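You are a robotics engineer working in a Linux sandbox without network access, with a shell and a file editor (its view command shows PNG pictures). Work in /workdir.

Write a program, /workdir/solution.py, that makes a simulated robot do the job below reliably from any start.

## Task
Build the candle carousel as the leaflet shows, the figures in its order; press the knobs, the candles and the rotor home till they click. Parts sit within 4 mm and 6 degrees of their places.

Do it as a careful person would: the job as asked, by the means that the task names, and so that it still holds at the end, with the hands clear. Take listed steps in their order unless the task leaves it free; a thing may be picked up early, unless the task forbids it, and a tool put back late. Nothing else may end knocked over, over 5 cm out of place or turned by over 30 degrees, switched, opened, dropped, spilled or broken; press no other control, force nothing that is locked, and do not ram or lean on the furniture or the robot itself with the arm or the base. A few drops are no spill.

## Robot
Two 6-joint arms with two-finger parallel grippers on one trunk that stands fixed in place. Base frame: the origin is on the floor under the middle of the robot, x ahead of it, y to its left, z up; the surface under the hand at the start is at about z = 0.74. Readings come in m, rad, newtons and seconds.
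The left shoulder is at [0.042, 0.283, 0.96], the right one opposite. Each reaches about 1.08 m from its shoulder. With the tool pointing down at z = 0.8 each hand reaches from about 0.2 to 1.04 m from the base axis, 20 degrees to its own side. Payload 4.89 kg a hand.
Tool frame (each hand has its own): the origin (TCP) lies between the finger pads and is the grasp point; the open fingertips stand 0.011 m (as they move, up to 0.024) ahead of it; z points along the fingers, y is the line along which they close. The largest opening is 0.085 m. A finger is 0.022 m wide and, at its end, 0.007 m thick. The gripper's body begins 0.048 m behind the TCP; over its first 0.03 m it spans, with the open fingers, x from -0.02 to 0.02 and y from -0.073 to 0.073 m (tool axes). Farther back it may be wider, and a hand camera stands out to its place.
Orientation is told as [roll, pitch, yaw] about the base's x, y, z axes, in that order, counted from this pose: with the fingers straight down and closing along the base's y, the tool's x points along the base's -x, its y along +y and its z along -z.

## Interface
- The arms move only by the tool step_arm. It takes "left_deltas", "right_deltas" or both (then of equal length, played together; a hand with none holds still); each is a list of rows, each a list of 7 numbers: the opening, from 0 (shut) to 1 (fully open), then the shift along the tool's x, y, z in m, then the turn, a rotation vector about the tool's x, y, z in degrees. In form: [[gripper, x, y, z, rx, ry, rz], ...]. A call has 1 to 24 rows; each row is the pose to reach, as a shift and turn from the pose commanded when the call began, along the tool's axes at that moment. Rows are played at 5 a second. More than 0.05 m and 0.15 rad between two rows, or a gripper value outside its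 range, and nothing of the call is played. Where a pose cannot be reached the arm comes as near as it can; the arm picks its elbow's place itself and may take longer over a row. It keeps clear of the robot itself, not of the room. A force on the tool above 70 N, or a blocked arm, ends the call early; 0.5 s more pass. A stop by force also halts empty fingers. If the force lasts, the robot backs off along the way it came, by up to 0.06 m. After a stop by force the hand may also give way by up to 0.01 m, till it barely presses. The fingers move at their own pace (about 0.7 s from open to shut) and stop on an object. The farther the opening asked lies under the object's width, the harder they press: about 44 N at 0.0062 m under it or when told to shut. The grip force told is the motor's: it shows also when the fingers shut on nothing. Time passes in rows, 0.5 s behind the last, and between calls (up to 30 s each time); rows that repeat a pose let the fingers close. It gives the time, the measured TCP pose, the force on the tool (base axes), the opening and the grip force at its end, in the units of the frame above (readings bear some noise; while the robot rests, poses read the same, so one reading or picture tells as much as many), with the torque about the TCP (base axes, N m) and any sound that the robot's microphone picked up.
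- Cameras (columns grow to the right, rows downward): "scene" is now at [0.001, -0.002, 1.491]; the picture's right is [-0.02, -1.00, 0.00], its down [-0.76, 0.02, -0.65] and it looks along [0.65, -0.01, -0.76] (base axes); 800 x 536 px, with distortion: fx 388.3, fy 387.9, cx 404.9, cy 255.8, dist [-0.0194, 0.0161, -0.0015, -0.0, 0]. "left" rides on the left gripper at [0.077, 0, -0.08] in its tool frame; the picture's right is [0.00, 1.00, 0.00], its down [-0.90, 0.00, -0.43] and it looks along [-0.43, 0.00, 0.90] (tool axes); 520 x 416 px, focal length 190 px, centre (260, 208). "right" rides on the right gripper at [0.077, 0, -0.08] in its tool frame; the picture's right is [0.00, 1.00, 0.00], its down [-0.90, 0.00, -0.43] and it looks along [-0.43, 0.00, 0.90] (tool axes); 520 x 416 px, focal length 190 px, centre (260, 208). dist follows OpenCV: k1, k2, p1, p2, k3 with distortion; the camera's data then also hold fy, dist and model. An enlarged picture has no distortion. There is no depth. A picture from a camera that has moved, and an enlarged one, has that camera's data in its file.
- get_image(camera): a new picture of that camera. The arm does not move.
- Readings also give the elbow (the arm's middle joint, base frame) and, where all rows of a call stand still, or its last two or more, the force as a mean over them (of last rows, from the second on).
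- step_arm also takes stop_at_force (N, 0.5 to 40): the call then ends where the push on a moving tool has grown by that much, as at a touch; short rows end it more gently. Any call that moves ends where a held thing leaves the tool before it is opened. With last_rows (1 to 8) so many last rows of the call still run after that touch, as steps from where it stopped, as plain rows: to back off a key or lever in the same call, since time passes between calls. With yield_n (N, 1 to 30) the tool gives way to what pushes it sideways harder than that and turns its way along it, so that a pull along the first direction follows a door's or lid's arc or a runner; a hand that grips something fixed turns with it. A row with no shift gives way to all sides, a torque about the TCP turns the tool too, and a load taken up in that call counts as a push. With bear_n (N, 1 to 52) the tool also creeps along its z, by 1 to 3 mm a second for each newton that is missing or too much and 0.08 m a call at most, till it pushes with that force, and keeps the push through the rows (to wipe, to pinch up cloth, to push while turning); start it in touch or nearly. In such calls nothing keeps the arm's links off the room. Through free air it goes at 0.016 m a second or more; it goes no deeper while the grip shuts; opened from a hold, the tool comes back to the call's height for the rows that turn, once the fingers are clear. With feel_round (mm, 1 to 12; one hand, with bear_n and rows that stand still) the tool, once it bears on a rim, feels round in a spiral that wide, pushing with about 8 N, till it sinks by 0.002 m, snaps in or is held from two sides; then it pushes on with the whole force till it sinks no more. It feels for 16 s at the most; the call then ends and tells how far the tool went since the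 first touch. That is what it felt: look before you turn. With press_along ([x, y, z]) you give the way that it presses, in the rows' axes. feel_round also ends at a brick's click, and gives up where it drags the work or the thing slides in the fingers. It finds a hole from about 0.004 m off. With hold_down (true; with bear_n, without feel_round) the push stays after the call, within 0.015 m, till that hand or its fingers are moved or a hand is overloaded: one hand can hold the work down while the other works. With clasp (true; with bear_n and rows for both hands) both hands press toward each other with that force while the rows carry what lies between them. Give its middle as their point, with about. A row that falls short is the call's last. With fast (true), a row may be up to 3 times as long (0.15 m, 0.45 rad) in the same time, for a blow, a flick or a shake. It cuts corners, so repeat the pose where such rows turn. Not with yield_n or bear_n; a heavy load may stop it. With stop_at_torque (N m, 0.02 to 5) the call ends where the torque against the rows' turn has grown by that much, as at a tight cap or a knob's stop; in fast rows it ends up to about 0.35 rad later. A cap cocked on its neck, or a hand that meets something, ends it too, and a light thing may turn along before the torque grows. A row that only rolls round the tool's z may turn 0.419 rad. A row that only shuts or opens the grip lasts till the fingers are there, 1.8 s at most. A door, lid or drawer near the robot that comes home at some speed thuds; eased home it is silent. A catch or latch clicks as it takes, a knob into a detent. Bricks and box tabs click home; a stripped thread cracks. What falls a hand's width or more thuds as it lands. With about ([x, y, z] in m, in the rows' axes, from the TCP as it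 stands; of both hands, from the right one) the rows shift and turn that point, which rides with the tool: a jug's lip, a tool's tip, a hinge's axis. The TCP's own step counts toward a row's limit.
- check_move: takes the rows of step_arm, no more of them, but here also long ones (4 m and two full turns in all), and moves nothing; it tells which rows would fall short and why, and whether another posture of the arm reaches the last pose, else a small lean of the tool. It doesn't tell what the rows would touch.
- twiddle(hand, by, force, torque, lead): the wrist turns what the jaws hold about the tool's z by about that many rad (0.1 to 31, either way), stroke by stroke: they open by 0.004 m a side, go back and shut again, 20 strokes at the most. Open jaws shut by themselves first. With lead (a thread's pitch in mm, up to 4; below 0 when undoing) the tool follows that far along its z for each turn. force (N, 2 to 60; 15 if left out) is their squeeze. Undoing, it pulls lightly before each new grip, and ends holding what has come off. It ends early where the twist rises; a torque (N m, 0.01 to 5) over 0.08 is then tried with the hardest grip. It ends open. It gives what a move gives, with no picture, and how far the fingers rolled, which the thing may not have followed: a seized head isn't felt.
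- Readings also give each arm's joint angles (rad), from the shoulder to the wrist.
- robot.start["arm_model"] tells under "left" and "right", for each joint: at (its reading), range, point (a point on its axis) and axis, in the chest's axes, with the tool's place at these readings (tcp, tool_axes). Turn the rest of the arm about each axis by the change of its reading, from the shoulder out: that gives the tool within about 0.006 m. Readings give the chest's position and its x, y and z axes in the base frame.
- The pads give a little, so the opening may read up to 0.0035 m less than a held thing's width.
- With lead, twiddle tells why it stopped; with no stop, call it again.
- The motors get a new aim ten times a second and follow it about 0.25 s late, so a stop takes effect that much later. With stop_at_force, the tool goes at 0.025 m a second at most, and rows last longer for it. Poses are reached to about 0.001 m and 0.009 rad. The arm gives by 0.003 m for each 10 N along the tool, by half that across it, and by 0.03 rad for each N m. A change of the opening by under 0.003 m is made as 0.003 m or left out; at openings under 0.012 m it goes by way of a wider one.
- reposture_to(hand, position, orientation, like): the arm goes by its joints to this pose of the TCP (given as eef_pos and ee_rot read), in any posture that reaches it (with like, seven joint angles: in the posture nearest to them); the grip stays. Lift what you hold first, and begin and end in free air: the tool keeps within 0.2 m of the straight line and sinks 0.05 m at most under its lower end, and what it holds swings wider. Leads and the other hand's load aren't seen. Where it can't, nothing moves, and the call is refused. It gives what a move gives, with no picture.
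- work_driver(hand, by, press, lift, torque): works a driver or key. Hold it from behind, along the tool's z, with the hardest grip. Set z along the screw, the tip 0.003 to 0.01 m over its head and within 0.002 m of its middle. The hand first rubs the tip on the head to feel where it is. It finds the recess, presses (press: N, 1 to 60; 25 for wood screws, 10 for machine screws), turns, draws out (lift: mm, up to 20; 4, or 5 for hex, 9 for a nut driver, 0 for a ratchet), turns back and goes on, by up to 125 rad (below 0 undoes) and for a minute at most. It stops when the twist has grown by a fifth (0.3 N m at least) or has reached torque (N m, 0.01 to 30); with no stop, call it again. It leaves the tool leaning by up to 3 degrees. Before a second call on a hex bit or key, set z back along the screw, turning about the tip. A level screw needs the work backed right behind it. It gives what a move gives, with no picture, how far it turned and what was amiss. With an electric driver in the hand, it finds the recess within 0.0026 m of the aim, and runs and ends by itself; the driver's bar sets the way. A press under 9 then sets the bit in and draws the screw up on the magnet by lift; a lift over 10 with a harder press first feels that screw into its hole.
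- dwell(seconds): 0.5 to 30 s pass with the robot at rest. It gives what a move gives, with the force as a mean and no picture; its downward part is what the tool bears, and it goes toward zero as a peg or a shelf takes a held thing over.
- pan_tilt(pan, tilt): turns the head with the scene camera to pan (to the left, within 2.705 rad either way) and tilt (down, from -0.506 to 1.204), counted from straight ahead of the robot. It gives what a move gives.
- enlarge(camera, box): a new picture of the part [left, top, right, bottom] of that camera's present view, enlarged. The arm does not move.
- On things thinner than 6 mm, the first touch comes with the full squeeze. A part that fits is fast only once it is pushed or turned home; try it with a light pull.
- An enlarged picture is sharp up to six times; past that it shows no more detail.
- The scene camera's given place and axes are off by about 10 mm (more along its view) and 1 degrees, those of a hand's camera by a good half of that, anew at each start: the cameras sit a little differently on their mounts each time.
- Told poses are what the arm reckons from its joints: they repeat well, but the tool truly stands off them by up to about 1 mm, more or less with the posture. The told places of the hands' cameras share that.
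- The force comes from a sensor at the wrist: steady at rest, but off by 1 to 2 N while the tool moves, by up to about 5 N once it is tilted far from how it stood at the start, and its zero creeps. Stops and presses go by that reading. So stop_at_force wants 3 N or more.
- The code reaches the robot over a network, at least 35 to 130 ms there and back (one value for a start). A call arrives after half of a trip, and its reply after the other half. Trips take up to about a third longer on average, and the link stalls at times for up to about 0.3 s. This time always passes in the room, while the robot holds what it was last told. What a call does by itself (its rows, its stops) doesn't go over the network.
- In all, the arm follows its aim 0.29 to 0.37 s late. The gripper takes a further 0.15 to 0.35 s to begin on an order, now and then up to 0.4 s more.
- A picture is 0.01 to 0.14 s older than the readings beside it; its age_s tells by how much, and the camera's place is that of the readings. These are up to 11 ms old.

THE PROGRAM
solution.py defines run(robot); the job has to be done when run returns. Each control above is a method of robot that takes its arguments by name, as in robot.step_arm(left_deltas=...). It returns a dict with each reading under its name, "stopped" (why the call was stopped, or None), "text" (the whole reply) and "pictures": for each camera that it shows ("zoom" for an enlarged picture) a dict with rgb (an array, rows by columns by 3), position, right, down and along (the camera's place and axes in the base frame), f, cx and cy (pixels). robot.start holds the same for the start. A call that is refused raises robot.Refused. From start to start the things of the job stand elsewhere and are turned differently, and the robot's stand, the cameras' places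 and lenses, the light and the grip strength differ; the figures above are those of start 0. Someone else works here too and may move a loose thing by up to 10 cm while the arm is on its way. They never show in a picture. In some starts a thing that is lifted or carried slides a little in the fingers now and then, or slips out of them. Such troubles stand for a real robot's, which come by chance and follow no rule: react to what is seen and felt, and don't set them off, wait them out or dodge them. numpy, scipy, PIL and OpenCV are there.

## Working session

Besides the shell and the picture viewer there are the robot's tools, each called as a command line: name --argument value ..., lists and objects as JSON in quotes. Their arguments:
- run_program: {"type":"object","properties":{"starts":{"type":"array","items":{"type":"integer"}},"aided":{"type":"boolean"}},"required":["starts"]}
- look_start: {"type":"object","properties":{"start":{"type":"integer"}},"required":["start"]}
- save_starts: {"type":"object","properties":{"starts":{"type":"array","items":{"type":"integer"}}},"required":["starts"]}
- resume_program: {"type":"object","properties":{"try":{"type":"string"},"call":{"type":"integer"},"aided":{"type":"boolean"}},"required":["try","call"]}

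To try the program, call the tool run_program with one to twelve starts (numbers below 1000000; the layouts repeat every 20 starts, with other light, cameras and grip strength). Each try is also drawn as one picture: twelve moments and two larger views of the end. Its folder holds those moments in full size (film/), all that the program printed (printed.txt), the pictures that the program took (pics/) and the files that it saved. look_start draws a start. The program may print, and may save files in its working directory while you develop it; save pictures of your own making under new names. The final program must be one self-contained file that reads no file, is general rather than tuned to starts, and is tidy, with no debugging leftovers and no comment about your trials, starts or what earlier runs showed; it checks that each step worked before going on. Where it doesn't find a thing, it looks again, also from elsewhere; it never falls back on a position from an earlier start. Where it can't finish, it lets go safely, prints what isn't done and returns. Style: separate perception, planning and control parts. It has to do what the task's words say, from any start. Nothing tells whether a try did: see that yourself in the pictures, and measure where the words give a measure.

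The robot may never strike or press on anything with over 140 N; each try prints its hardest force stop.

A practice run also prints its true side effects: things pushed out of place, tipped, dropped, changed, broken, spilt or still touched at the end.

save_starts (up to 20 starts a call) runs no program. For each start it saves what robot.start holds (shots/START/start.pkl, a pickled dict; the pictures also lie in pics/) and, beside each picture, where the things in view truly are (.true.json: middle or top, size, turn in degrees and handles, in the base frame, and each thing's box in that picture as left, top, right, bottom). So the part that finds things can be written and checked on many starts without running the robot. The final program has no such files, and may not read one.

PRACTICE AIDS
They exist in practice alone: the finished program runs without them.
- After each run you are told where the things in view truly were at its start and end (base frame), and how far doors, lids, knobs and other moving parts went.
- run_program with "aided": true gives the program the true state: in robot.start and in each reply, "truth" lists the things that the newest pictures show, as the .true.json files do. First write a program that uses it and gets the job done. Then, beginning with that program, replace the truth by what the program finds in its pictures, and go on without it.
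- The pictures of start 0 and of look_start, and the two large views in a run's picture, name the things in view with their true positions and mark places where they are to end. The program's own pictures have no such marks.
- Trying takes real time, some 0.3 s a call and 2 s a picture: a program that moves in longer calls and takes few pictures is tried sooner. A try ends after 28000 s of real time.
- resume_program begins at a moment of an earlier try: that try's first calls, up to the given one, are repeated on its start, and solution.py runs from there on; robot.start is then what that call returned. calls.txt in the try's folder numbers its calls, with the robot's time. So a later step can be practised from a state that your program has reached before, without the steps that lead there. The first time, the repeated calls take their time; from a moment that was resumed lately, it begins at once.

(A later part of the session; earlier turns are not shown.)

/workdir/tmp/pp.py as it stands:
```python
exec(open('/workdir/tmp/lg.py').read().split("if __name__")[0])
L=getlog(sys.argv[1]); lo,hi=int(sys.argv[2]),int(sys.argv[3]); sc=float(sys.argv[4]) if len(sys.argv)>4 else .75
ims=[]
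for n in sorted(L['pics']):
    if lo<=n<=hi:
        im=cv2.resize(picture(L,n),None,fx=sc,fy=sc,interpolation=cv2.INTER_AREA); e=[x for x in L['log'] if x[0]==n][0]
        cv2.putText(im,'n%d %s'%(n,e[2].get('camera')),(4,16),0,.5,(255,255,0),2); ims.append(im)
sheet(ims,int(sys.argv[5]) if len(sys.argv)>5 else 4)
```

```bash
cd /workdir && awk '/^\[1032\]/{f=1} f{print} /^\[1131\]/{exit}' runs/044_start82/full.txt | grep -v "measure_freely\|sharpen" | cut -c1-200 | head -90; python tmp/pp.py 044_start82 1020 1120 0.45 6
```

```text
[1032]   fit#689 measure_gripped knob q0.55 [ 0.7  1.1  0.3  0.  -0.  -0. ]
[1040]   fit#690 measure_seated post q0.78 [-0.5 -0.9 -0.   0.4  0.3 -0. ]
[1042]   fit#691 refined knob q0.58 [-0.  -0.   0.1 -0.  -0.  -0. ]
[1042]   fit#692 refined knob q0.84 [-1.9  1.7  2.3 11.5 12.9  0.1]
Trouble: the knob slid in the fingers.
[1053]   fit#694 measure_seated spindle q0.87 [-0.3  0.   0.   0.7 -0.7 -0. ]
[1053]   fit#695 measure_seated turntable q0.89 [ 0.1 -0.2  0.  -0.1  0.   0. ]
[1053]   fit#696 measure_seated post q0.89 [ 0.2 -0.   0.   0.1  0.1  0. ]
[1053]   fit#697 measure_seated post q0.91 [-0.1 -0.2  0.  -0.   0.1  0. ]
[1053]   fit#698 measure_seated crossbar q0.86 [-0.1  0.  -0.1  0.1  0.6  0. ]
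[1053]   fit#699 measure_seated knob q0.85 [ 0.4 -0.2 -0.1 -0.8  0.   0. ]
[1053]  recovered; loose:  ['knob']
[1053] STEP 10 knob 
[1055]   fit#700 refined knob q0.85 [-0.1 -0.  -0.  -0.1  0.2  0. ]
[1055]   fit#701 refined knob q0.81 [ 0.1  0.1  0.1 -0.4  1.6 -0.1]
[1058]   play 8 4 False F [-0.3  1.6  2.8] w17.0 err [-0.3 -0.2  0. ] part [-139.6 -176.1    9.2]
[1061]  plan knob right pick 15/-20/-0 place 123/70/0 cost 1.2 
[1068]   fit#710 measure_resting knob q0.81 [-0.1  0.2 -0.1  0.1 -0.3 -0.9]
[1071]   fit#711 take knob q0.97 [ 0.  -0.1 -0.2 -0.  -0.   0.3]
[1071]   fit#712 take knob q0.88 [-0.  -0.  -0.1  0.  -0.  -0. ]
[1073]   fit#713 measure_gripped knob q0.81 [-0.4  0.1  0.1  0.  -0.   0. ]
[1081]   fit#714 measure_seated post q0.78 [ 0.   0.4 -0.  -0.2 -0.  -0. ]
[1083]   fit#715 refined knob q0.86 [ 0.  -0.1 -0.2 -0.1 -0.1  0. ]
[1083]   fit#716 refined knob q0.93 [ 0.7 -1.  -0.6  2.5  1.7 -0. ]
[1090]   sink False F [-0.8  1.4 10.2] part [-73.3   0.2 164. ]
[1098]   sink False F [-0.6  1.2 10.8] part [-72.3   0.6 163.8]
[1103]   sink True F [-0.6  1.5  3.9] part [-73.7   1.  164.4]
[1104]   play 3 6 False F [-0.6  1.7  4.8] w17.0 err [0.4 0.1 0. ] part [-73.5   1.  163.9]
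[1111]   ! heard: thud
[1118]   fit#717 measure_seated post q0.87 [-0.   0.  -0.  -0.5 -0.1 -0. ]
[1118]   fit#718 measure_seated knob q0.28 [-1.   0.5 -0.3  0.1  0.3  0. ]
Trouble: the knob is not home.
```

View /workdir/tmp/a.png

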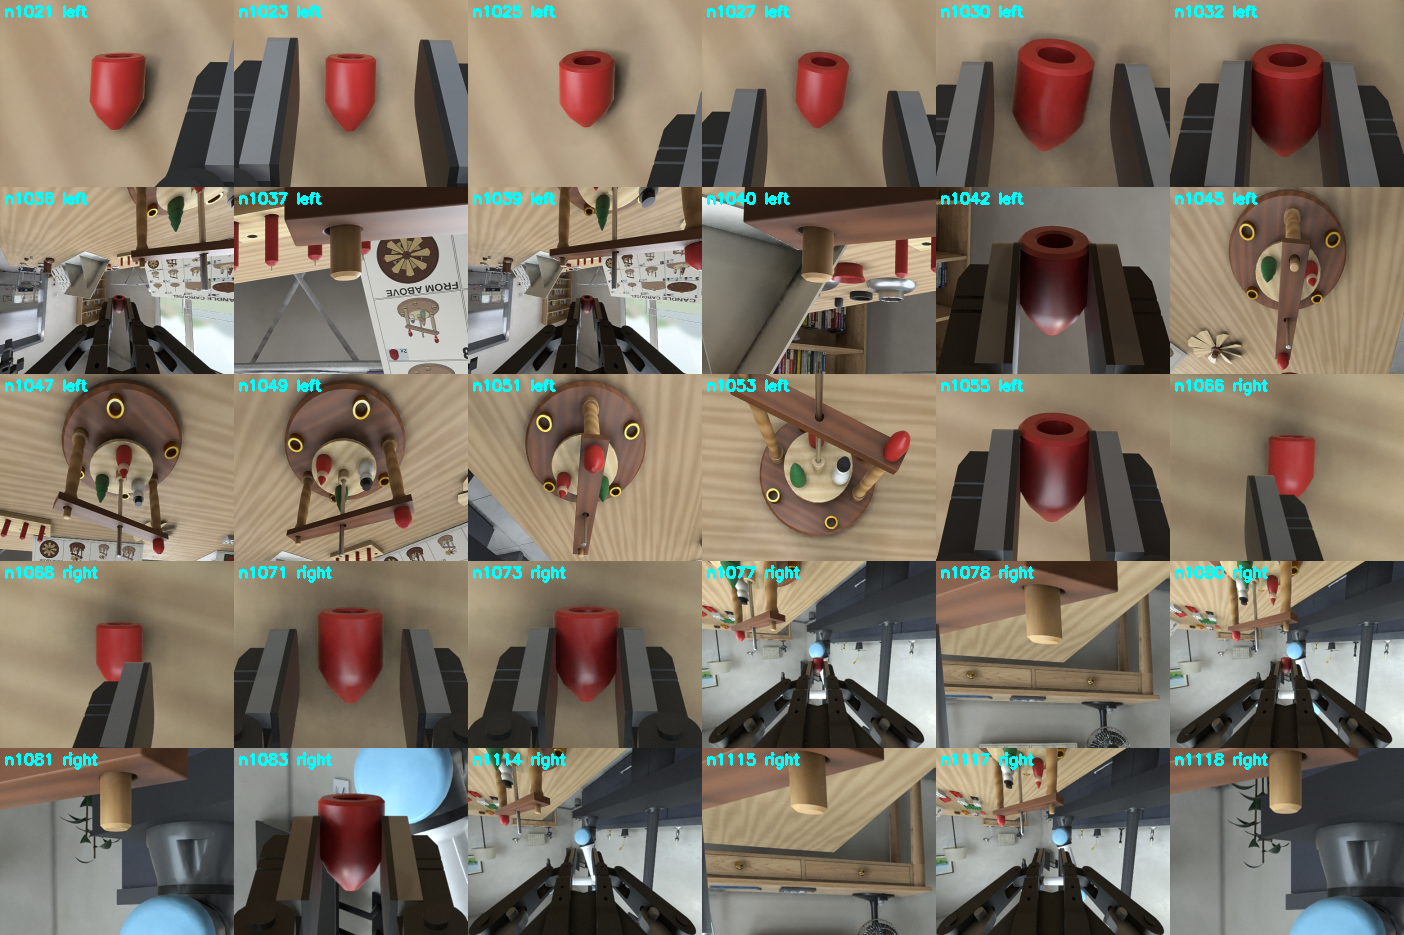

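```bash
cd /workdir && cat src/planner.py
```

```text
from kinematics import *
# ======================================================================================
# Planning, part 2: free room and routes.
# ======================================================================================

LINK_RADIUS = 0.045
WRIST_RADIUS, WRIST_START, WRIST_END = 0.039, -0.096, -0.2
SIGHT_LINE = np.linspace((0.077, 0, -0.08), (0.02, 0, -0.005), 10)
TOUCHING = 0.5 * MM
TRAVEL_ROOM = 12 * MM
DETOURS = ((0.6, 0.1, 1.08), (0.5, 0.25, 1.15), (0.6, 0.1, 1.22), (0.7, 0.3, 1.15))


def rows_along(corners, stride, swing=0.13):
    """Poses from the first corner through the others, at most `stride` m and `swing` rad apart."""
    poses = []
    for start, end in zip(corners, corners[1:]):
        step = inverse(start) @ end
        count = int(max(np.linalg.norm(step[:3, 3]) / stride, np.linalg.norm(turn_vector(step[:3, :3])) / swing)) + 1
        poses += [between(start, end, (k + 1) / count) for k in range(count)]
    return poses


def at_height(pose, height):
    return shifted(pose, UP * (height - pose[2, 3]))


def hand_angles(tool):
    return Rotation.from_matrix(tool[:3, :3] @ tool_axes(0)).as_euler("ZXY")


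def strays(planned, tool):
    """Whether a tool pose lies too far from the planned one for the plan to hold."""
    return np.any(np.linalg.norm(offset(planned, tool).reshape(2, 3), axis=1) > (6 * MM, 8 * DEG))


def righted(tool):
    """A pose somewhat higher, with the fingers straight down."""
    return make_pose(tool[:3, 3] + UP * 0.06, tool_axes(hand_angles(tool)[0]))


def glides(start, end):
    """Straight ways between two tool poses, with the hand turning the short and the long way round."""
    first, last = hand_angles(start), hand_angles(end)
    short = wrap(last - first)
    for change in (short, short - (np.copysign(2 * np.pi, short[0]), 0, 0)):
        count = int(max(np.linalg.norm((end - start)[:3, 3]) / 0.035, np.linalg.norm(change) / 0.125)) + 1
        yield [make_pose((start + share * (end - start))[:3, 3],
                         Rotation.from_euler("ZXY", first + share * change).as_matrix() @ tool_axes(0))
               for share in np.linspace(0, 1, count + 1)]


class Room:
    """The free room for one arm with a given opening and load (a thing in the tool's frame).

    headroom: how far the hand has to stay over the floor.
    """

    def __init__(self, obstacles, floor, kinematics, opening, load=None, headroom=0.0):
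        self.obstacles, self.floor, self.kinematics, self.headroom = obstacles, floor, kinematics, headroom
        blocks, extras = zip(*hand_blocks(round(opening, 3)))
        self.middles, self.halves = np.array([(block.middle, block.half) for block in blocks]).transpose(1, 0, 2)
        self.vertices = np.array([block.vertices for block in blocks])
        self.extras = np.array([*extras, 4 * MM, 15 * MM])
        self.load = None if load is None else load.cloud[::len(load.cloud) // 200 + 1]

    def gaps(self, tool, links, reaching_down):
        """How far each piece of the hand, the wrist and the arm stays from everything else.

        Fingers that are `reaching_down` may end close over the table or over a thing.
        """
        near = self.obstacles.query_ball_point(transform(tool, (0, 0, -0.085)), 0.15)
        points = np.vstack([self.obstacles.data[near], UP * 9])
        local = transform(inverse(tool), points)
        soles = transform(tool, self.vertices)[..., 2].min(axis=1)
        excess = np.maximum(np.abs(local[:, None] - self.middles) - self.halves, 0)
        distances = np.sqrt(np.einsum("ijk,ijk->ij", excess, excess))
        finger = (self.extras[:-2] == 0) & reaching_down
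        distances[finger & (points[:, 2:] < soles - TOUCHING)] = 1
        hand = np.minimum(distances.min(axis=0), np.where(finger, 1, soles - self.floor - self.headroom))
        wrist = np.hypot(np.maximum(np.hypot(*local[:, :2].T) - WRIST_RADIUS, 0),
                         local[:, 2] - np.clip(local[:, 2], WRIST_END, WRIST_START)).min()
        arm = min(self.obstacles.query(links, distance_upper_bound=0.1)[0].min(), links[:, 2].min() - self.floor)
        return np.r_[hand, wrist, arm - LINK_RADIUS]

    def is_blind(self, tool):
        """Whether something stands between the camera and the fingers."""
        return self.obstacles.query(transform(tool, SIGHT_LINE), distance_upper_bound=9 * MM)[0].min() < np.inf

    def crowding(self, tool):
        """A cost that grows as the arm comes close to things or to its limits; infinite if it meets either."""
        posture = self.kinematics.posture(tool)
        if posture is None:
            return np.inf
        gaps = self.gaps(tool, posture[1], True)
        if gaps.min() < TOUCHING:
            return np.inf
        strain = 3 * np.exp(-self.kinematics.leeway(posture[0]) / 0.05)
        return np.exp((self.extras - gaps) / (3 * MM)).sum() + strain + 1.5 * self.is_blind(tool)

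    def is_roomy(self, tool):
        """Whether the arm and its load stay well clear of everything."""
        posture = self.kinematics.posture(tool)
        if posture is None:
            return False
        if self.load is not None:
            load = transform(tool, self.load)
            gap = min(self.obstacles.query(load, distance_upper_bound=0.05)[0].min(), load[:, 2].min() - self.floor)
            if gap < 1.5 * TRAVEL_ROOM:
                return False
        return np.all(self.gaps(tool, posture[1], False) > TRAVEL_ROOM + self.extras)

    def lookouts(self, tool, rise):
        """The lowest roomy pose at least `rise` over this one, and two beside it for a look from both sides."""
        for height in tool[2, 3] + rise + np.arange(0, 0.3, 0.015):
            top = at_height(tool, height)
            if self.is_roomy(top):
                for sides in ((-1, 1), (-2, 0), (2, 0)):
                    poses = [shifted(top, side * 0.035 * tool[:3, 1]) for side in sides]
                    if all(self.is_roomy(between(top, pose, share)) for pose in poses for share in (0.5, 1)):
                        return top, poses
        return None

    def tops(self, tool):
        """The roomy poses that are reached by going straight up from this one, which may be among things."""
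        shaft = (shifted(tool, UP * rise) for rise in np.arange(0, 0.4, 0.012))
        shaft = itertools.dropwhile(lambda pose: not self.is_roomy(pose), shaft)
        shaft = itertools.takewhile(lambda pose: self.crowding(pose) < np.inf, shaft)
        return list(filter(self.is_roomy, list(shaft)[::3]))

    def glide(self, starts, ends):
        """The lowest straight and roomy way from one of the starts to one of the ends, or None.

        It lingers at both ends, so that the arm cuts no corner.
        """
        for start, end in sorted(itertools.product(starts, ends), key=lambda pair: pair[0][2, 3] + pair[1][2, 3]):
            for poses in glides(start, end):
                postures = [self.kinematics.posture(pose) for pose in poses]
                if None in postures or np.abs(np.diff([joints for joints, _ in postures], axis=0)).max() > 0.6:
                    continue
                if all(map(self.is_roomy, poses)):
                    return [start, start, *poses, end, end]
        return None

    def route(self, start, goal):
        """Poses that lead up from the start, across and down to the goal, if need be by detours; or None."""
        exits, entries = self.tops(start), self.tops(goal)
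        if not (exits and entries):
            return None
        stations = [exits, [righted(exits[0])], [righted(entries[0])], entries]
        stations += [[make_pose((x, self.kinematics.side * y, z), tool_axes(0))] for x, y, z in DETOURS]
        detours = range(4, len(stations))
        leg = functools.cache(lambda first, second: self.glide(stations[first], stations[second]))
        for vias in ((), (1,), (2,), (1, 2), *((k,) for k in detours), *((1, k, 2) for k in detours)):
            pairs = list(zip((0, *vias), (*vias, 3)))
            if all(leg(*pair) for pair in pairs):
                return [*(pose for pair in pairs for pose in leg(*pair)), goal]
        return None


# ======================================================================================
# Planning, part 3: how to hold a part so that it can be both taken and put in.
# ======================================================================================

GRASP_PLAY = 10 * MM
RELEASE_PLAY = 7 * MM
TIP_ROOM = 1.5 * MM
LOOK_RISE = 0.06
AWKWARD = 3.0
SPINS = np.arange(0, 360, 15) * DEG
HANDY_AREA = np.array([(0.38, -0.4), (0.74, 0.4)])
HANDY_REACH = 0.48


@dataclass
class Grip:
    """Where a part is held: its width there and the height of the pads' lowest corner on it (mm).

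    tilts: the angles (degrees) that the fingers may make with its axis when it stands;
    lower_soles: where else it may be held when it lies.
    """
    width: float
    sole: float
    tilts: tuple = (0, 15, 30, -15)
    lower_soles: tuple = ()

    def tool_pose(self, tilt, inset=None):
        """The tool's pose in the part's frame; the part's axis passes `inset` mm inside that corner."""
        inset = np.interp(abs(tilt), (0, 15, 40), (11, 6, 4)) if inset is None else inset
        axes, side = tool_axes(0, tilt * DEG), np.copysign(1, tilt)
        corner = np.array([-side * inset, 0, self.sole]) * MM
        return make_pose(corner - axes @ (side * 11 * MM, 0, finger_reach(self.width * MM)), axes)


FIGURE_GRIP = Grip(24, 2, (0, 15, 25, 35, 45, -15, -30))
GRIPS = {BEARING: Grip(20, 8), SPINDLE: Grip(6, 130, lower_soles=(100, 70, 40)), TURNTABLE: Grip(17.5, 7.5, (35, 42, 50)),
         GNOME: FIGURE_GRIP, SNOWMAN: FIGURE_GRIP, FIR: FIGURE_GRIP, POST: Grip(16.5, 88, lower_soles=(62, 36)),
         CROSSBAR: Grip(24, 2, (0, 15, -15)), KNOB: Grip(18, 2), CANDLE: Grip(14, 34, lower_soles=(20,)),
         ROTOR: Grip(16, 24, (0, 15, -15))}


@dataclass(eq=False)
class Grasp:
    """The tool's pose in a part's frame as the fingers shut (`pick`) and once they have it (`hold`).

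    slant: how much wider the part is between the fingers before they have turned it flush.
    """
    pick: np.ndarray
    hold: np.ndarray
    width: float
    cost: float
    slant: float = 0.0

    @property
    def opening(self):
        return self.width + self.slant + GRASP_PLAY

    @property
    def is_endwise(self):
        return abs(self.hold[2, 1]) > 0.7


def off_the_table(part, tool, width):
    """A tool pose in the part's frame, drawn back till the open fingers clear the table; and by how much."""
    corners = np.vstack([block.vertices for block, extra in hand_blocks(round(width + GRASP_PLAY, 3)) if not extra])
    world = part.pose @ tool
    sunk = part.cloud[:, 2].min() + TIP_ROOM - transform(world, corners)[:, 2].min()
    back = max(sunk, 0) / max(-world[2, 2], 1e-3)
    return tool @ make_pose(-back * UP), back


def width_between_pads(kind, tool):
    x, y, z = transform(inverse(tool), kind.cloud).T
    return 2 * np.abs(y[(np.abs(x) < 11 * MM) & (z < finger_reach(0))]).max(initial=0)


def standing_grasps(grip):
    """From any side. An upright hand is liked, with the camera on the side that sees the work."""
    for tilt, spin in itertools.product(grip.tilts, SPINS):
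        hold = upright((0, 0, 0), spin) @ grip.tool_pose(tilt)
        yield Grasp(hold, hold, grip.width * MM, 0.4 * (tilt < 0) + 0.006 * abs(tilt))


def headstand_grasps(part):
    """So far aslant that the part can be laid on its side."""
    over = make_pose(UP * part.kind.height, END_OVER_END)
    for grasp in standing_grasps(replace(GRIPS[part.kind], sole=3, tilts=(45, -45))):
        yield replace(grasp, pick=over @ grasp.pick, hold=over @ grasp.hold)


def bar_grasps(part):
    """Across the middle of the bar; if the hand leans aside, the bar tips flush with the pads."""
    grip = GRIPS[part.kind]
    for tilt, spin, roll in itertools.product(grip.tilts, (0, np.pi), (0, -4, 4, -8, 8)):
        tipped = make_pose(axes=turn([roll * DEG, 0, 0]))
        pick, _ = off_the_table(part, tipped @ upright((0, 0, 0), spin) @ grip.tool_pose(tilt), grip.width * MM)
        yield Grasp(pick, inverse(tipped) @ pick, grip.width * MM, 0.4 * (tilt < 0) + 0.01 * abs(tilt) + 0.15 * abs(roll))


def lying_grasps(part):
    """Across a part that lies on its side, with the fingers as deep as the table lets them."""
    grip, down = GRIPS[part.kind], heading(-part.pose[2, :2])
    for rank, sole in enumerate((grip.sole, *grip.lower_soles)):
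        height = transform(part.pose, UP * (sole + 11) * MM)[2] - part.cloud[:, 2].min()
        depth = np.clip(height / MM, grip.width / 2, max(grip.width / 2, 9)) - TIP_ROOM / MM
        for tilt, side, roll in itertools.product((90, 80, 70, 60, 45), (1, -1), (0, -8, 8, -15, 15)):
            tool = replace(grip, sole=sole).tool_pose(side * tilt, 22 * np.cos(tilt * DEG) - depth)
            tool = upright((0, 0, 0), down + (90 - 90 * side + roll) * DEG) @ tool
            hold, back = off_the_table(part, tool, grip.width * MM)
            bite = depth - back / MM
            cost = 0.4 * (side < 0) + 0.012 * (90 - tilt) + 0.3 * back / MM + 0.1 * rank + 4 * np.exp(-bite / 1.8)
            if bite > 2:
                yield Grasp(hold, hold, grip.width * MM, cost)


def endwise_grasps(part):
    """A short part that lies on its side, by its two ends: good only for moving it over the table."""
    for tilt, yaw in itertools.product((0, 15, 30, -15, -30), (-np.pi / 2, np.pi / 2)):
        axes = tool_axes(heading(part.pose[:3, 2]) + yaw, tilt * DEG)
        hold, _ = off_the_table(part, inverse(part.pose) @ make_pose(part.middle, axes), part.kind.height)
        yield Grasp(hold, hold, part.kind.height, 0.5 + 0.02 * abs(tilt))


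def freeing_grasps(part):
    """Anywhere across a part that lies close beside something, even askew: good only for moving it over the table."""
    kind, along = part.kind, unit(part.pose[:3, 2] * (1, 1, 0))
    twists = [(0, 0), (15, 0), (-15, 0), (0, 15), (0, -15)] + [(0, 35), (0, -35)] * int(kind.height < 0.07)
    spots = np.linspace(3 * MM, kind.height - 3 * MM, int(kind.height / 0.013) + 2)
    for spot, tilt, yaw, (roll, skew) in itertools.product(spots, (0, 20, -20, 40, -40), (0, np.pi), twists):
        axes, point = turn(along * roll * DEG) @ tool_axes(heading(along) + yaw, tilt * DEG), make_pose(spot * UP)
        hold = inverse(part.pose) @ make_pose(transform(part.pose, spot * UP) - 0.014 * axes[:, 2], axes)
        askew = point @ make_pose(axes=turn(part.pose[2, :3] * skew * DEG)) @ inverse(point)
        hold, _ = off_the_table(part, hold, width_between_pads(kind, hold))
        width = width_between_pads(kind, hold)
        if transform(inverse(hold), spot * UP)[2] < finger_reach(width) - 1.5 * MM:
            cost = 0.5 + 0.01 * abs(tilt) + 0.02 * abs(roll) + 0.06 * abs(skew) + 10 * abs(spot - kind.height / 2)
            yield Grasp(askew @ hold, hold, width, cost, max(width_between_pads(kind, askew @ hold) - width, 0))
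< truncated lines 298-329 >
...urn [] if is_on_edge(part) else list(bar_grasps(part))
    if stands_on_head(part.pose):
        return list(headstand_grasps(part))
    return list(lying_grasps(part) if is_on_side(part) else standing_grasps(GRIPS[part.kind]))


def stance(kind, grasp):
    """How a part is stood on the table: upright, but a bar that is held by its faces so far aslant that it falls flat."""
    if not (kind is CROSSBAR and grasp.is_endwise):
        return np.eye(4)
    axes = turn([-np.sign(grasp.hold[1, 2]) * 50 * DEG, 0, 0])
    return make_pose(-UP * (kind.cloud @ axes[2]).min(), axes)


@dataclass(eq=False)
class Transfer:
    """A way to take a part somewhere: by which arm, held how, and to which pose."""
    part: Thing
    arm: object
    grasp: Grasp
    goal: np.ndarray
    cost: float
    to_seat: bool = False


class TransferPlanner:
    """Weighs the ways of moving one part by how near the arm comes to things at either end."""

    def __init__(self, arms, scene, part):
        self.arms, self.scene, self.part = arms, scene, part
        self.before, self.after = scene.obstacles(), scene.obstacles(part)
        self.firm = scene.obstacles(part, sway=False)
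        self.known = {}

    def room(self, arm, opening, hold=None):
        """The room on the way to the part, or, given how it is held, on the way with it."""
        load = None if hold is None else Thing(self.part.kind, inverse(hold))
        return Room(self.after if load else self.before, self.scene.floor, arm.kinematics, opening, load)

    def crowding(self, arm, tool, opening):
        """What it costs to have the hand there; it may brush a swaying spindle if it has to. Failures are avoided."""
        key = (arm, opening, (tool.round(4) + 0.0).tobytes())
            cost = Room(self.firm, self.scene.floor, arm.kinematics, opening).crowding(tool)
            if cost < np.inf and self.part.kind not in (TURNTABLE, CROSSBAR):
                cost = min(cost + AWKWARD, Room(self.after, self.scene.floor, arm.kinematics, opening).crowding(tool))
            failures = sum(np.linalg.norm(offset(pose, tool) / np.repeat((0.03, 0.4), 3)) < 1 for pose in arm.failed_at)
            self.known[key] = cost + 2 * failures

    def shaft(self, arm, tool, opening, rise, hold=None):
        """The lookout over a pose, and what the way down from there adds to the pose's crowding."""
        key = (arm, opening, (tool.round(4) + 0.0).tobytes(), rise)
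            top, _ = self.room(arm, opening, hold).lookouts(tool, rise) or (None, None)
            self.known[key] = top, np.inf
            if top is not None:
                way = top[2, 3] - tool[2, 3]
                worst = max(self.crowding(arm, shifted(tool, UP * up), opening) for up in np.arange(0, way, 0.012))
                self.known[key] = top, worst - self.crowding(arm, tool, opening) + 2 * way

    def options(self, grasps, goals_for):
        for arm, grasp in itertools.product(self.arms, grasps):
            pick = self.part.pose @ grasp.pick
            taking = 0 if arm.load else grasp.cost + arm.effort + self.crowding(arm, pick, grasp.opening)
            for goal in goals_for(grasp) if taking < np.inf else ():
                place = goal @ grasp.hold
                swing = np.arccos(np.clip((np.sum(pick[:3, :3] * place[:3, :3]) - 1) / 2, -1, 1))
                cost = taking + self.crowding(arm, place, grasp.width + RELEASE_PLAY) + 0.12 * swing
                if cost < np.inf:
                    yield Transfer(self.part, arm, grasp, goal, cost)

    def best(self, grasps, goals_for, rise):
        """The best transfer with a clear route, coming in at least `rise` over one of a grasp's goals; or None."""
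        best, routes_left = None, 25
        for option in sorted(self.options(grasps, goals_for), key=lambda option: option.cost):
            if not routes_left or best and best.cost < option.cost + 0.6:
                break
            arm, grasp, pick = option.arm, option.grasp, self.part.pose @ option.grasp.pick
            opening = grasp.opening
            above_pick, taking = (pick, 0) if arm.load else self.shaft(arm, pick, opening, LOOK_RISE)
            above_goal, leaving = self.shaft(arm, option.goal @ grasp.hold, grasp.width + RELEASE_PLAY, rise, grasp.hold)
            option.cost += taking + leaving
            if option.cost < (best.cost if best else np.inf):
                routes_left -= 1
                if (self.room(arm, grasp.width, grasp.hold).route(pick, above_goal)
                        and (arm.load or self.room(arm, opening).route(arm.aim, above_pick))):
                    best = option
        return best

    def grasps(self):
        """The grasps to choose from: just the present one if the part is in a hand."""
        arm = self.arms[0]
        return [Grasp(inverse(arm.load.pose), inverse(arm.load.pose), arm.width, 0.0)] if arm.load else grasps_of(self.part)

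    def to_seat(self, step):
        seat, period = self.scene.seat(step), {TURNTABLE: 8, CROSSBAR: 12, ROTOR: 3}.get(step.kind, 1)
        if step is not TURNTABLE_STEP:
            seat = seat @ upright((0, 0, 0), heading((inverse(seat) @ self.scene.base.pose)[:3, 0]))
        goals = [seat @ upright((0, 0, 0), yaw) for yaw in SPINS[::period]]
        grasps = [grasp for grasp in self.grasps()
                  if not grasp.is_endwise and (step not in FIGURE_STEPS or shows_the_peg(grasp))]
        transfer = self.best(grasps, lambda grasp: goals, rise_for(step))
        return transfer and replace(transfer, to_seat=True)

    def open_places(self):
        """Three places on the table that have the most room and lie handy for an arm, best first."""
        part, places = self.part, self.scene.places
        places = places[np.all((places[:, :2] > HANDY_AREA[0]) & (places[:, :2] < HANDY_AREA[1]), axis=1)]
        reach = np.min([np.linalg.norm((places - arm.kinematics.root)[:, :2], axis=1) for arm in self.arms], axis=0)
        room = np.minimum(cKDTree(self.after.data[:, :2]).query(places[:, :2])[0], part.kind.length / 2 + 0.11)
        merits = room - 0.05 * np.linalg.norm(places - part.middle, axis=1) - 0.6 * np.maximum(HANDY_REACH - reach, 0)
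        for _ in range(3):
            place = places[merits.argmax()]
            merits[np.linalg.norm(places - place, axis=1) < 0.12] = -np.inf
            yield place

    def to_open_place(self, step=None):
        """A transfer that stands the part up in an open place, or else lays it there so that it is handy to take."""
        part, places = self.part, [np.array([upright(place, yaw) for yaw in SPINS]) for place in self.open_places()]

        def stood_by(grasps):
            return least_awkward(self.stood_at(goals, grasps, step) for goals in places)

        stood = None if stays_lying(part) else stood_by(self.grasps())
        if is_on_side(part) or stays_lying(part):
            return stood if stood and stood.cost < 2.5 * AWKWARD else least_awkward(map(self.laid_at, places)) or stood
        if stood or self.arms[0].load:
            return stood
        return stood_by(list(rough_bar_grasps(part) if part.kind is CROSSBAR else prying_grasps(part)))

    def stood_at(self, goals, grasps, step):
        """A transfer that stands the part at one of these goals; the way on to a step's seat counts in its cost."""
        transfer = self.best(grasps, lambda grasp: goals @ stance(self.part.kind, grasp), LOOK_RISE)
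        if not (transfer and step) or lies(transfer.goal):
            return transfer
        onward = TransferPlanner(self.arms, self.scene, Thing(self.part.kind, transfer.goal)).to_seat(step)
        return onward and replace(transfer, cost=transfer.cost + onward.cost)

    def laid_at(self, goals):
        """A transfer that lays the part on its side at the handiest of these goals, rolled so that the hand is on top."""
        troubles = np.minimum([self.trouble_taking(goal) for goal in goals], 10 * AWKWARD)
        goals = goals[troubles < troubles.min() + 1] @ lying_pose(self.part.kind)

        def goals_for(grasp):
            return goals @ upright((0, 0, 0), -heading(grasp.hold[:3, 2]))

        on_side = not self.arms[0].load and lies(self.part.pose) and not stands_on_head(self.part.pose)
        endwise = list(endwise_grasps(self.part)) if on_side and self.part.kind in (KNOB, BEARING, SNOWMAN) else []
        transfer = self.best(self.grasps() + endwise, goals_for, LOOK_RISE)
        if on_side and not transfer:
            transfer = self.best(list(freeing_grasps(self.part)), goals_for, LOOK_RISE)
        return transfer and replace(transfer, cost=transfer.cost + troubles.min() + 1)

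    def trouble_taking(self, goal):
        """How crowded a hand is that takes the part, once it lies there, aslant enough to bring it upright."""
        kind, grip = self.part.kind, GRIPS[self.part.kind]
        tool = goal @ lying_pose(kind) @ grip.tool_pose(70 if stays_lying(self.part) else 45)
        return min(self.crowding(arm, shifted(tool, UP * 5 * MM), grip.width * MM + GRASP_PLAY) for arm in self.arms)

    def up_again(self):
        """A transfer that takes a keeled-over spindle by its top and swings it up till it leans as it does at rest."""
        pose = self.part.pose
        swing = turn(unit(np.cross(pose[:3, 2], UP)) * (lean_of(pose) - RESTING_LEAN))
        goal = make_pose(transform(self.scene.seat(BEARING_STEP), np.array(SPINDLE_STEP.place) * MM), swing @ pose[:3, :3])
        grasps = [grasp for grasp in standing_grasps(GRIPS[SPINDLE]) if abs((pose @ grasp.pick)[2, 1]) < 0.1]
        return self.best(grasps, lambda grasp: [goal], LOOK_RISE)

    def onto_top(self):
        """An arm, and the pose in which its shut fingertips rest on the part's top; or None."""
        top = transform(self.part.pose, UP * (self.part.kind.height + finger_reach(0)))
        options = itertools.product(self.arms, (make_pose(top, tool_axes(yaw)) for yaw in SPINS))
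        costs = [(self.crowding(arm, tool, 0) + arm.effort, arm, tool) for arm, tool in options]
        for cost, arm, tool in sorted(costs, key=lambda option: option[0]):
            if cost < np.inf and self.room(arm, 0).route(arm.aim, shifted(tool, UP * 0.02)):
                return arm, tool
        return None


def least_awkward(transfers):
    """The first of these transfers that is not awkward, else the least awkward one; or None."""
    awkward = []
    for transfer in filter(None, transfers):
        if transfer.cost < AWKWARD:
            return transfer
        awkward.append(transfer)
    return min(awkward, key=lambda transfer: transfer.cost, default=None)


def rise_for(step):
    """How high over its seat a part is brought for a look."""
    return step.depth * MM + 0.04


def shows_the_peg(grasp):
    """Whether the hand's tilt lets its camera watch the peg under a figure that is held like this."""
    return -32 * DEG < np.arctan2(-grasp.hold[2, 0], -grasp.hold[2, 2]) < 47 * DEG


def stays_lying(part):
    """Whether a part is laid, not stood, on the table: it would not stand, or is handier as it lies."""
    return part.kind in (SPINDLE, POST) or part.kind is KNOB and lies(part.pose)


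# ======================================================================================
# Planning, part 4: the way down onto a seat.
# ======================================================================================

CROSSBAR_DIP = 2.5 * DEG
RESTING_LEAN = 4.5 * DEG


def tipping(scene, figures):
    """The swing about the spindle's foot that takes the turntable to where the weight of these figures will tip it."""
    turntable, foot = scene.built[TURNTABLE_STEP].pose, make_pose(scene.built[SPINDLE_STEP].pose[:3, 3])
    heavy_side = turntable[:3, :2] @ sum(np.array(step.place[:2]) for step in figures)
    if np.linalg.norm(heavy_side) < 1:
        return np.eye(4)
    axis = unit(UP + np.tan(RESTING_LEAN) * unit(heavy_side * (1, 1, 0)))
    return foot @ make_pose(axes=turn(np.cross(turntable[:3, 2], axis))) @ inverse(foot)


def wedging(scene, spindle, side):
    """Poses of a seated spindle that shove its bearing against the ring's wall on one side, and leave it leaning there.

    A bearing that stands free in the ring may tip over under the weight of a single figure.
    """
    centre = at_height(scene.seat(BEARING_STEP), spindle[2, 3])[:3, 3]
    plumb = make_pose(centre, turn(np.cross(spindle[:3, 2], UP)) @ spindle[:3, :3])
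    return [nudged(plumb, np.r_[(side * shove + UP * lift) * MM, np.cross(UP, side) * lean * DEG])
            for shove, lift, lean in ((0, 1, -2), (2.3, 1, -2), (2.3, 1, -2), (1, 0.3, 4))]


def centring(scene, rotor):
    """The swing about the spindle's foot that takes the rotor from the side where it leans to just beyond the middle.

    Left to lean, the spindle would push the crossbar aside too, and the two plays would add up.
    """
    foot = make_pose(scene.seat(SPINDLE_STEP)[:3, 3])
    axis = unit((rotor - foot)[:3, 3])
    return foot @ make_pose(axes=turn(np.cross(axis, UP - 0.5 * DEG * unit(axis * (1, 1, 0))))) @ inverse(foot)


def gates_of(scene, step):
    """Where a part meets a tip or a mouth on its way down, as (pose, its own point there); and where it ends.

    The crossbar comes down aslant, so that it meets one post after the other.
    """
    seat, foot = scene.seat(step), np.zeros(3)
    if step.kind not in (TURNTABLE, CROSSBAR):
        return [(seat @ upright(UP * step.depth * MM), foot)], seat
    spindle = scene.built[SPINDLE_STEP]
    tip = transform(spindle.pose, UP * SPINDLE.height)
    if step.kind is TURNTABLE:
        seat = upright(spindle.pose[:3, 3] + np.array(step.place) * MM, heading(seat[:3, 0]))
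        return [(make_pose(tip, seat[:3, :3]), foot), (at_height(seat, tip[2] - 0.02), foot)], seat
    first, second = (transform(scene.seat(post), UP * POST.height) for post in POST_STEPS)
    seat = at_height(upright((first + second) / 2, heading(first - second)), seat[2, 3])
    aslant, holes = seat[:3, :3] @ turn([0, CROSSBAR_DIP, 0]), np.c_[SOCKET_PLACES, (0, 0)] * MM
    return [(make_pose(top - aslant @ hole, aslant), hole) for top, hole in zip((tip, first, second), (foot, *holes))], seat


class HoleSearch:
    """Where to aim next, given where a hole was expected and the spots at which a part did not go in."""

    SPOTS = table_grid(np.array([(-4, -4), (4.1, 4.1)]) * MM, 0.25 * MM, 0).reshape(-1, 3)

    def __init__(self, expected):
        self.spots = self.SPOTS + expected
        self.odds = np.exp(-np.linalg.norm(self.SPOTS, axis=1) / MM)

    def caught_from(self, spots):
        return np.exp(-(np.linalg.norm((spots[..., None, :] - self.spots)[..., :2], axis=-1) / (0.85 * MM)) ** 4)

    def rule_out(self, spot):
        self.odds *= 1 - 0.9 * self.caught_from(spot)

    def best_spot(self):
        return self.spots[np.argmax(self.caught_from(self.spots) @ self.odds)]
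```

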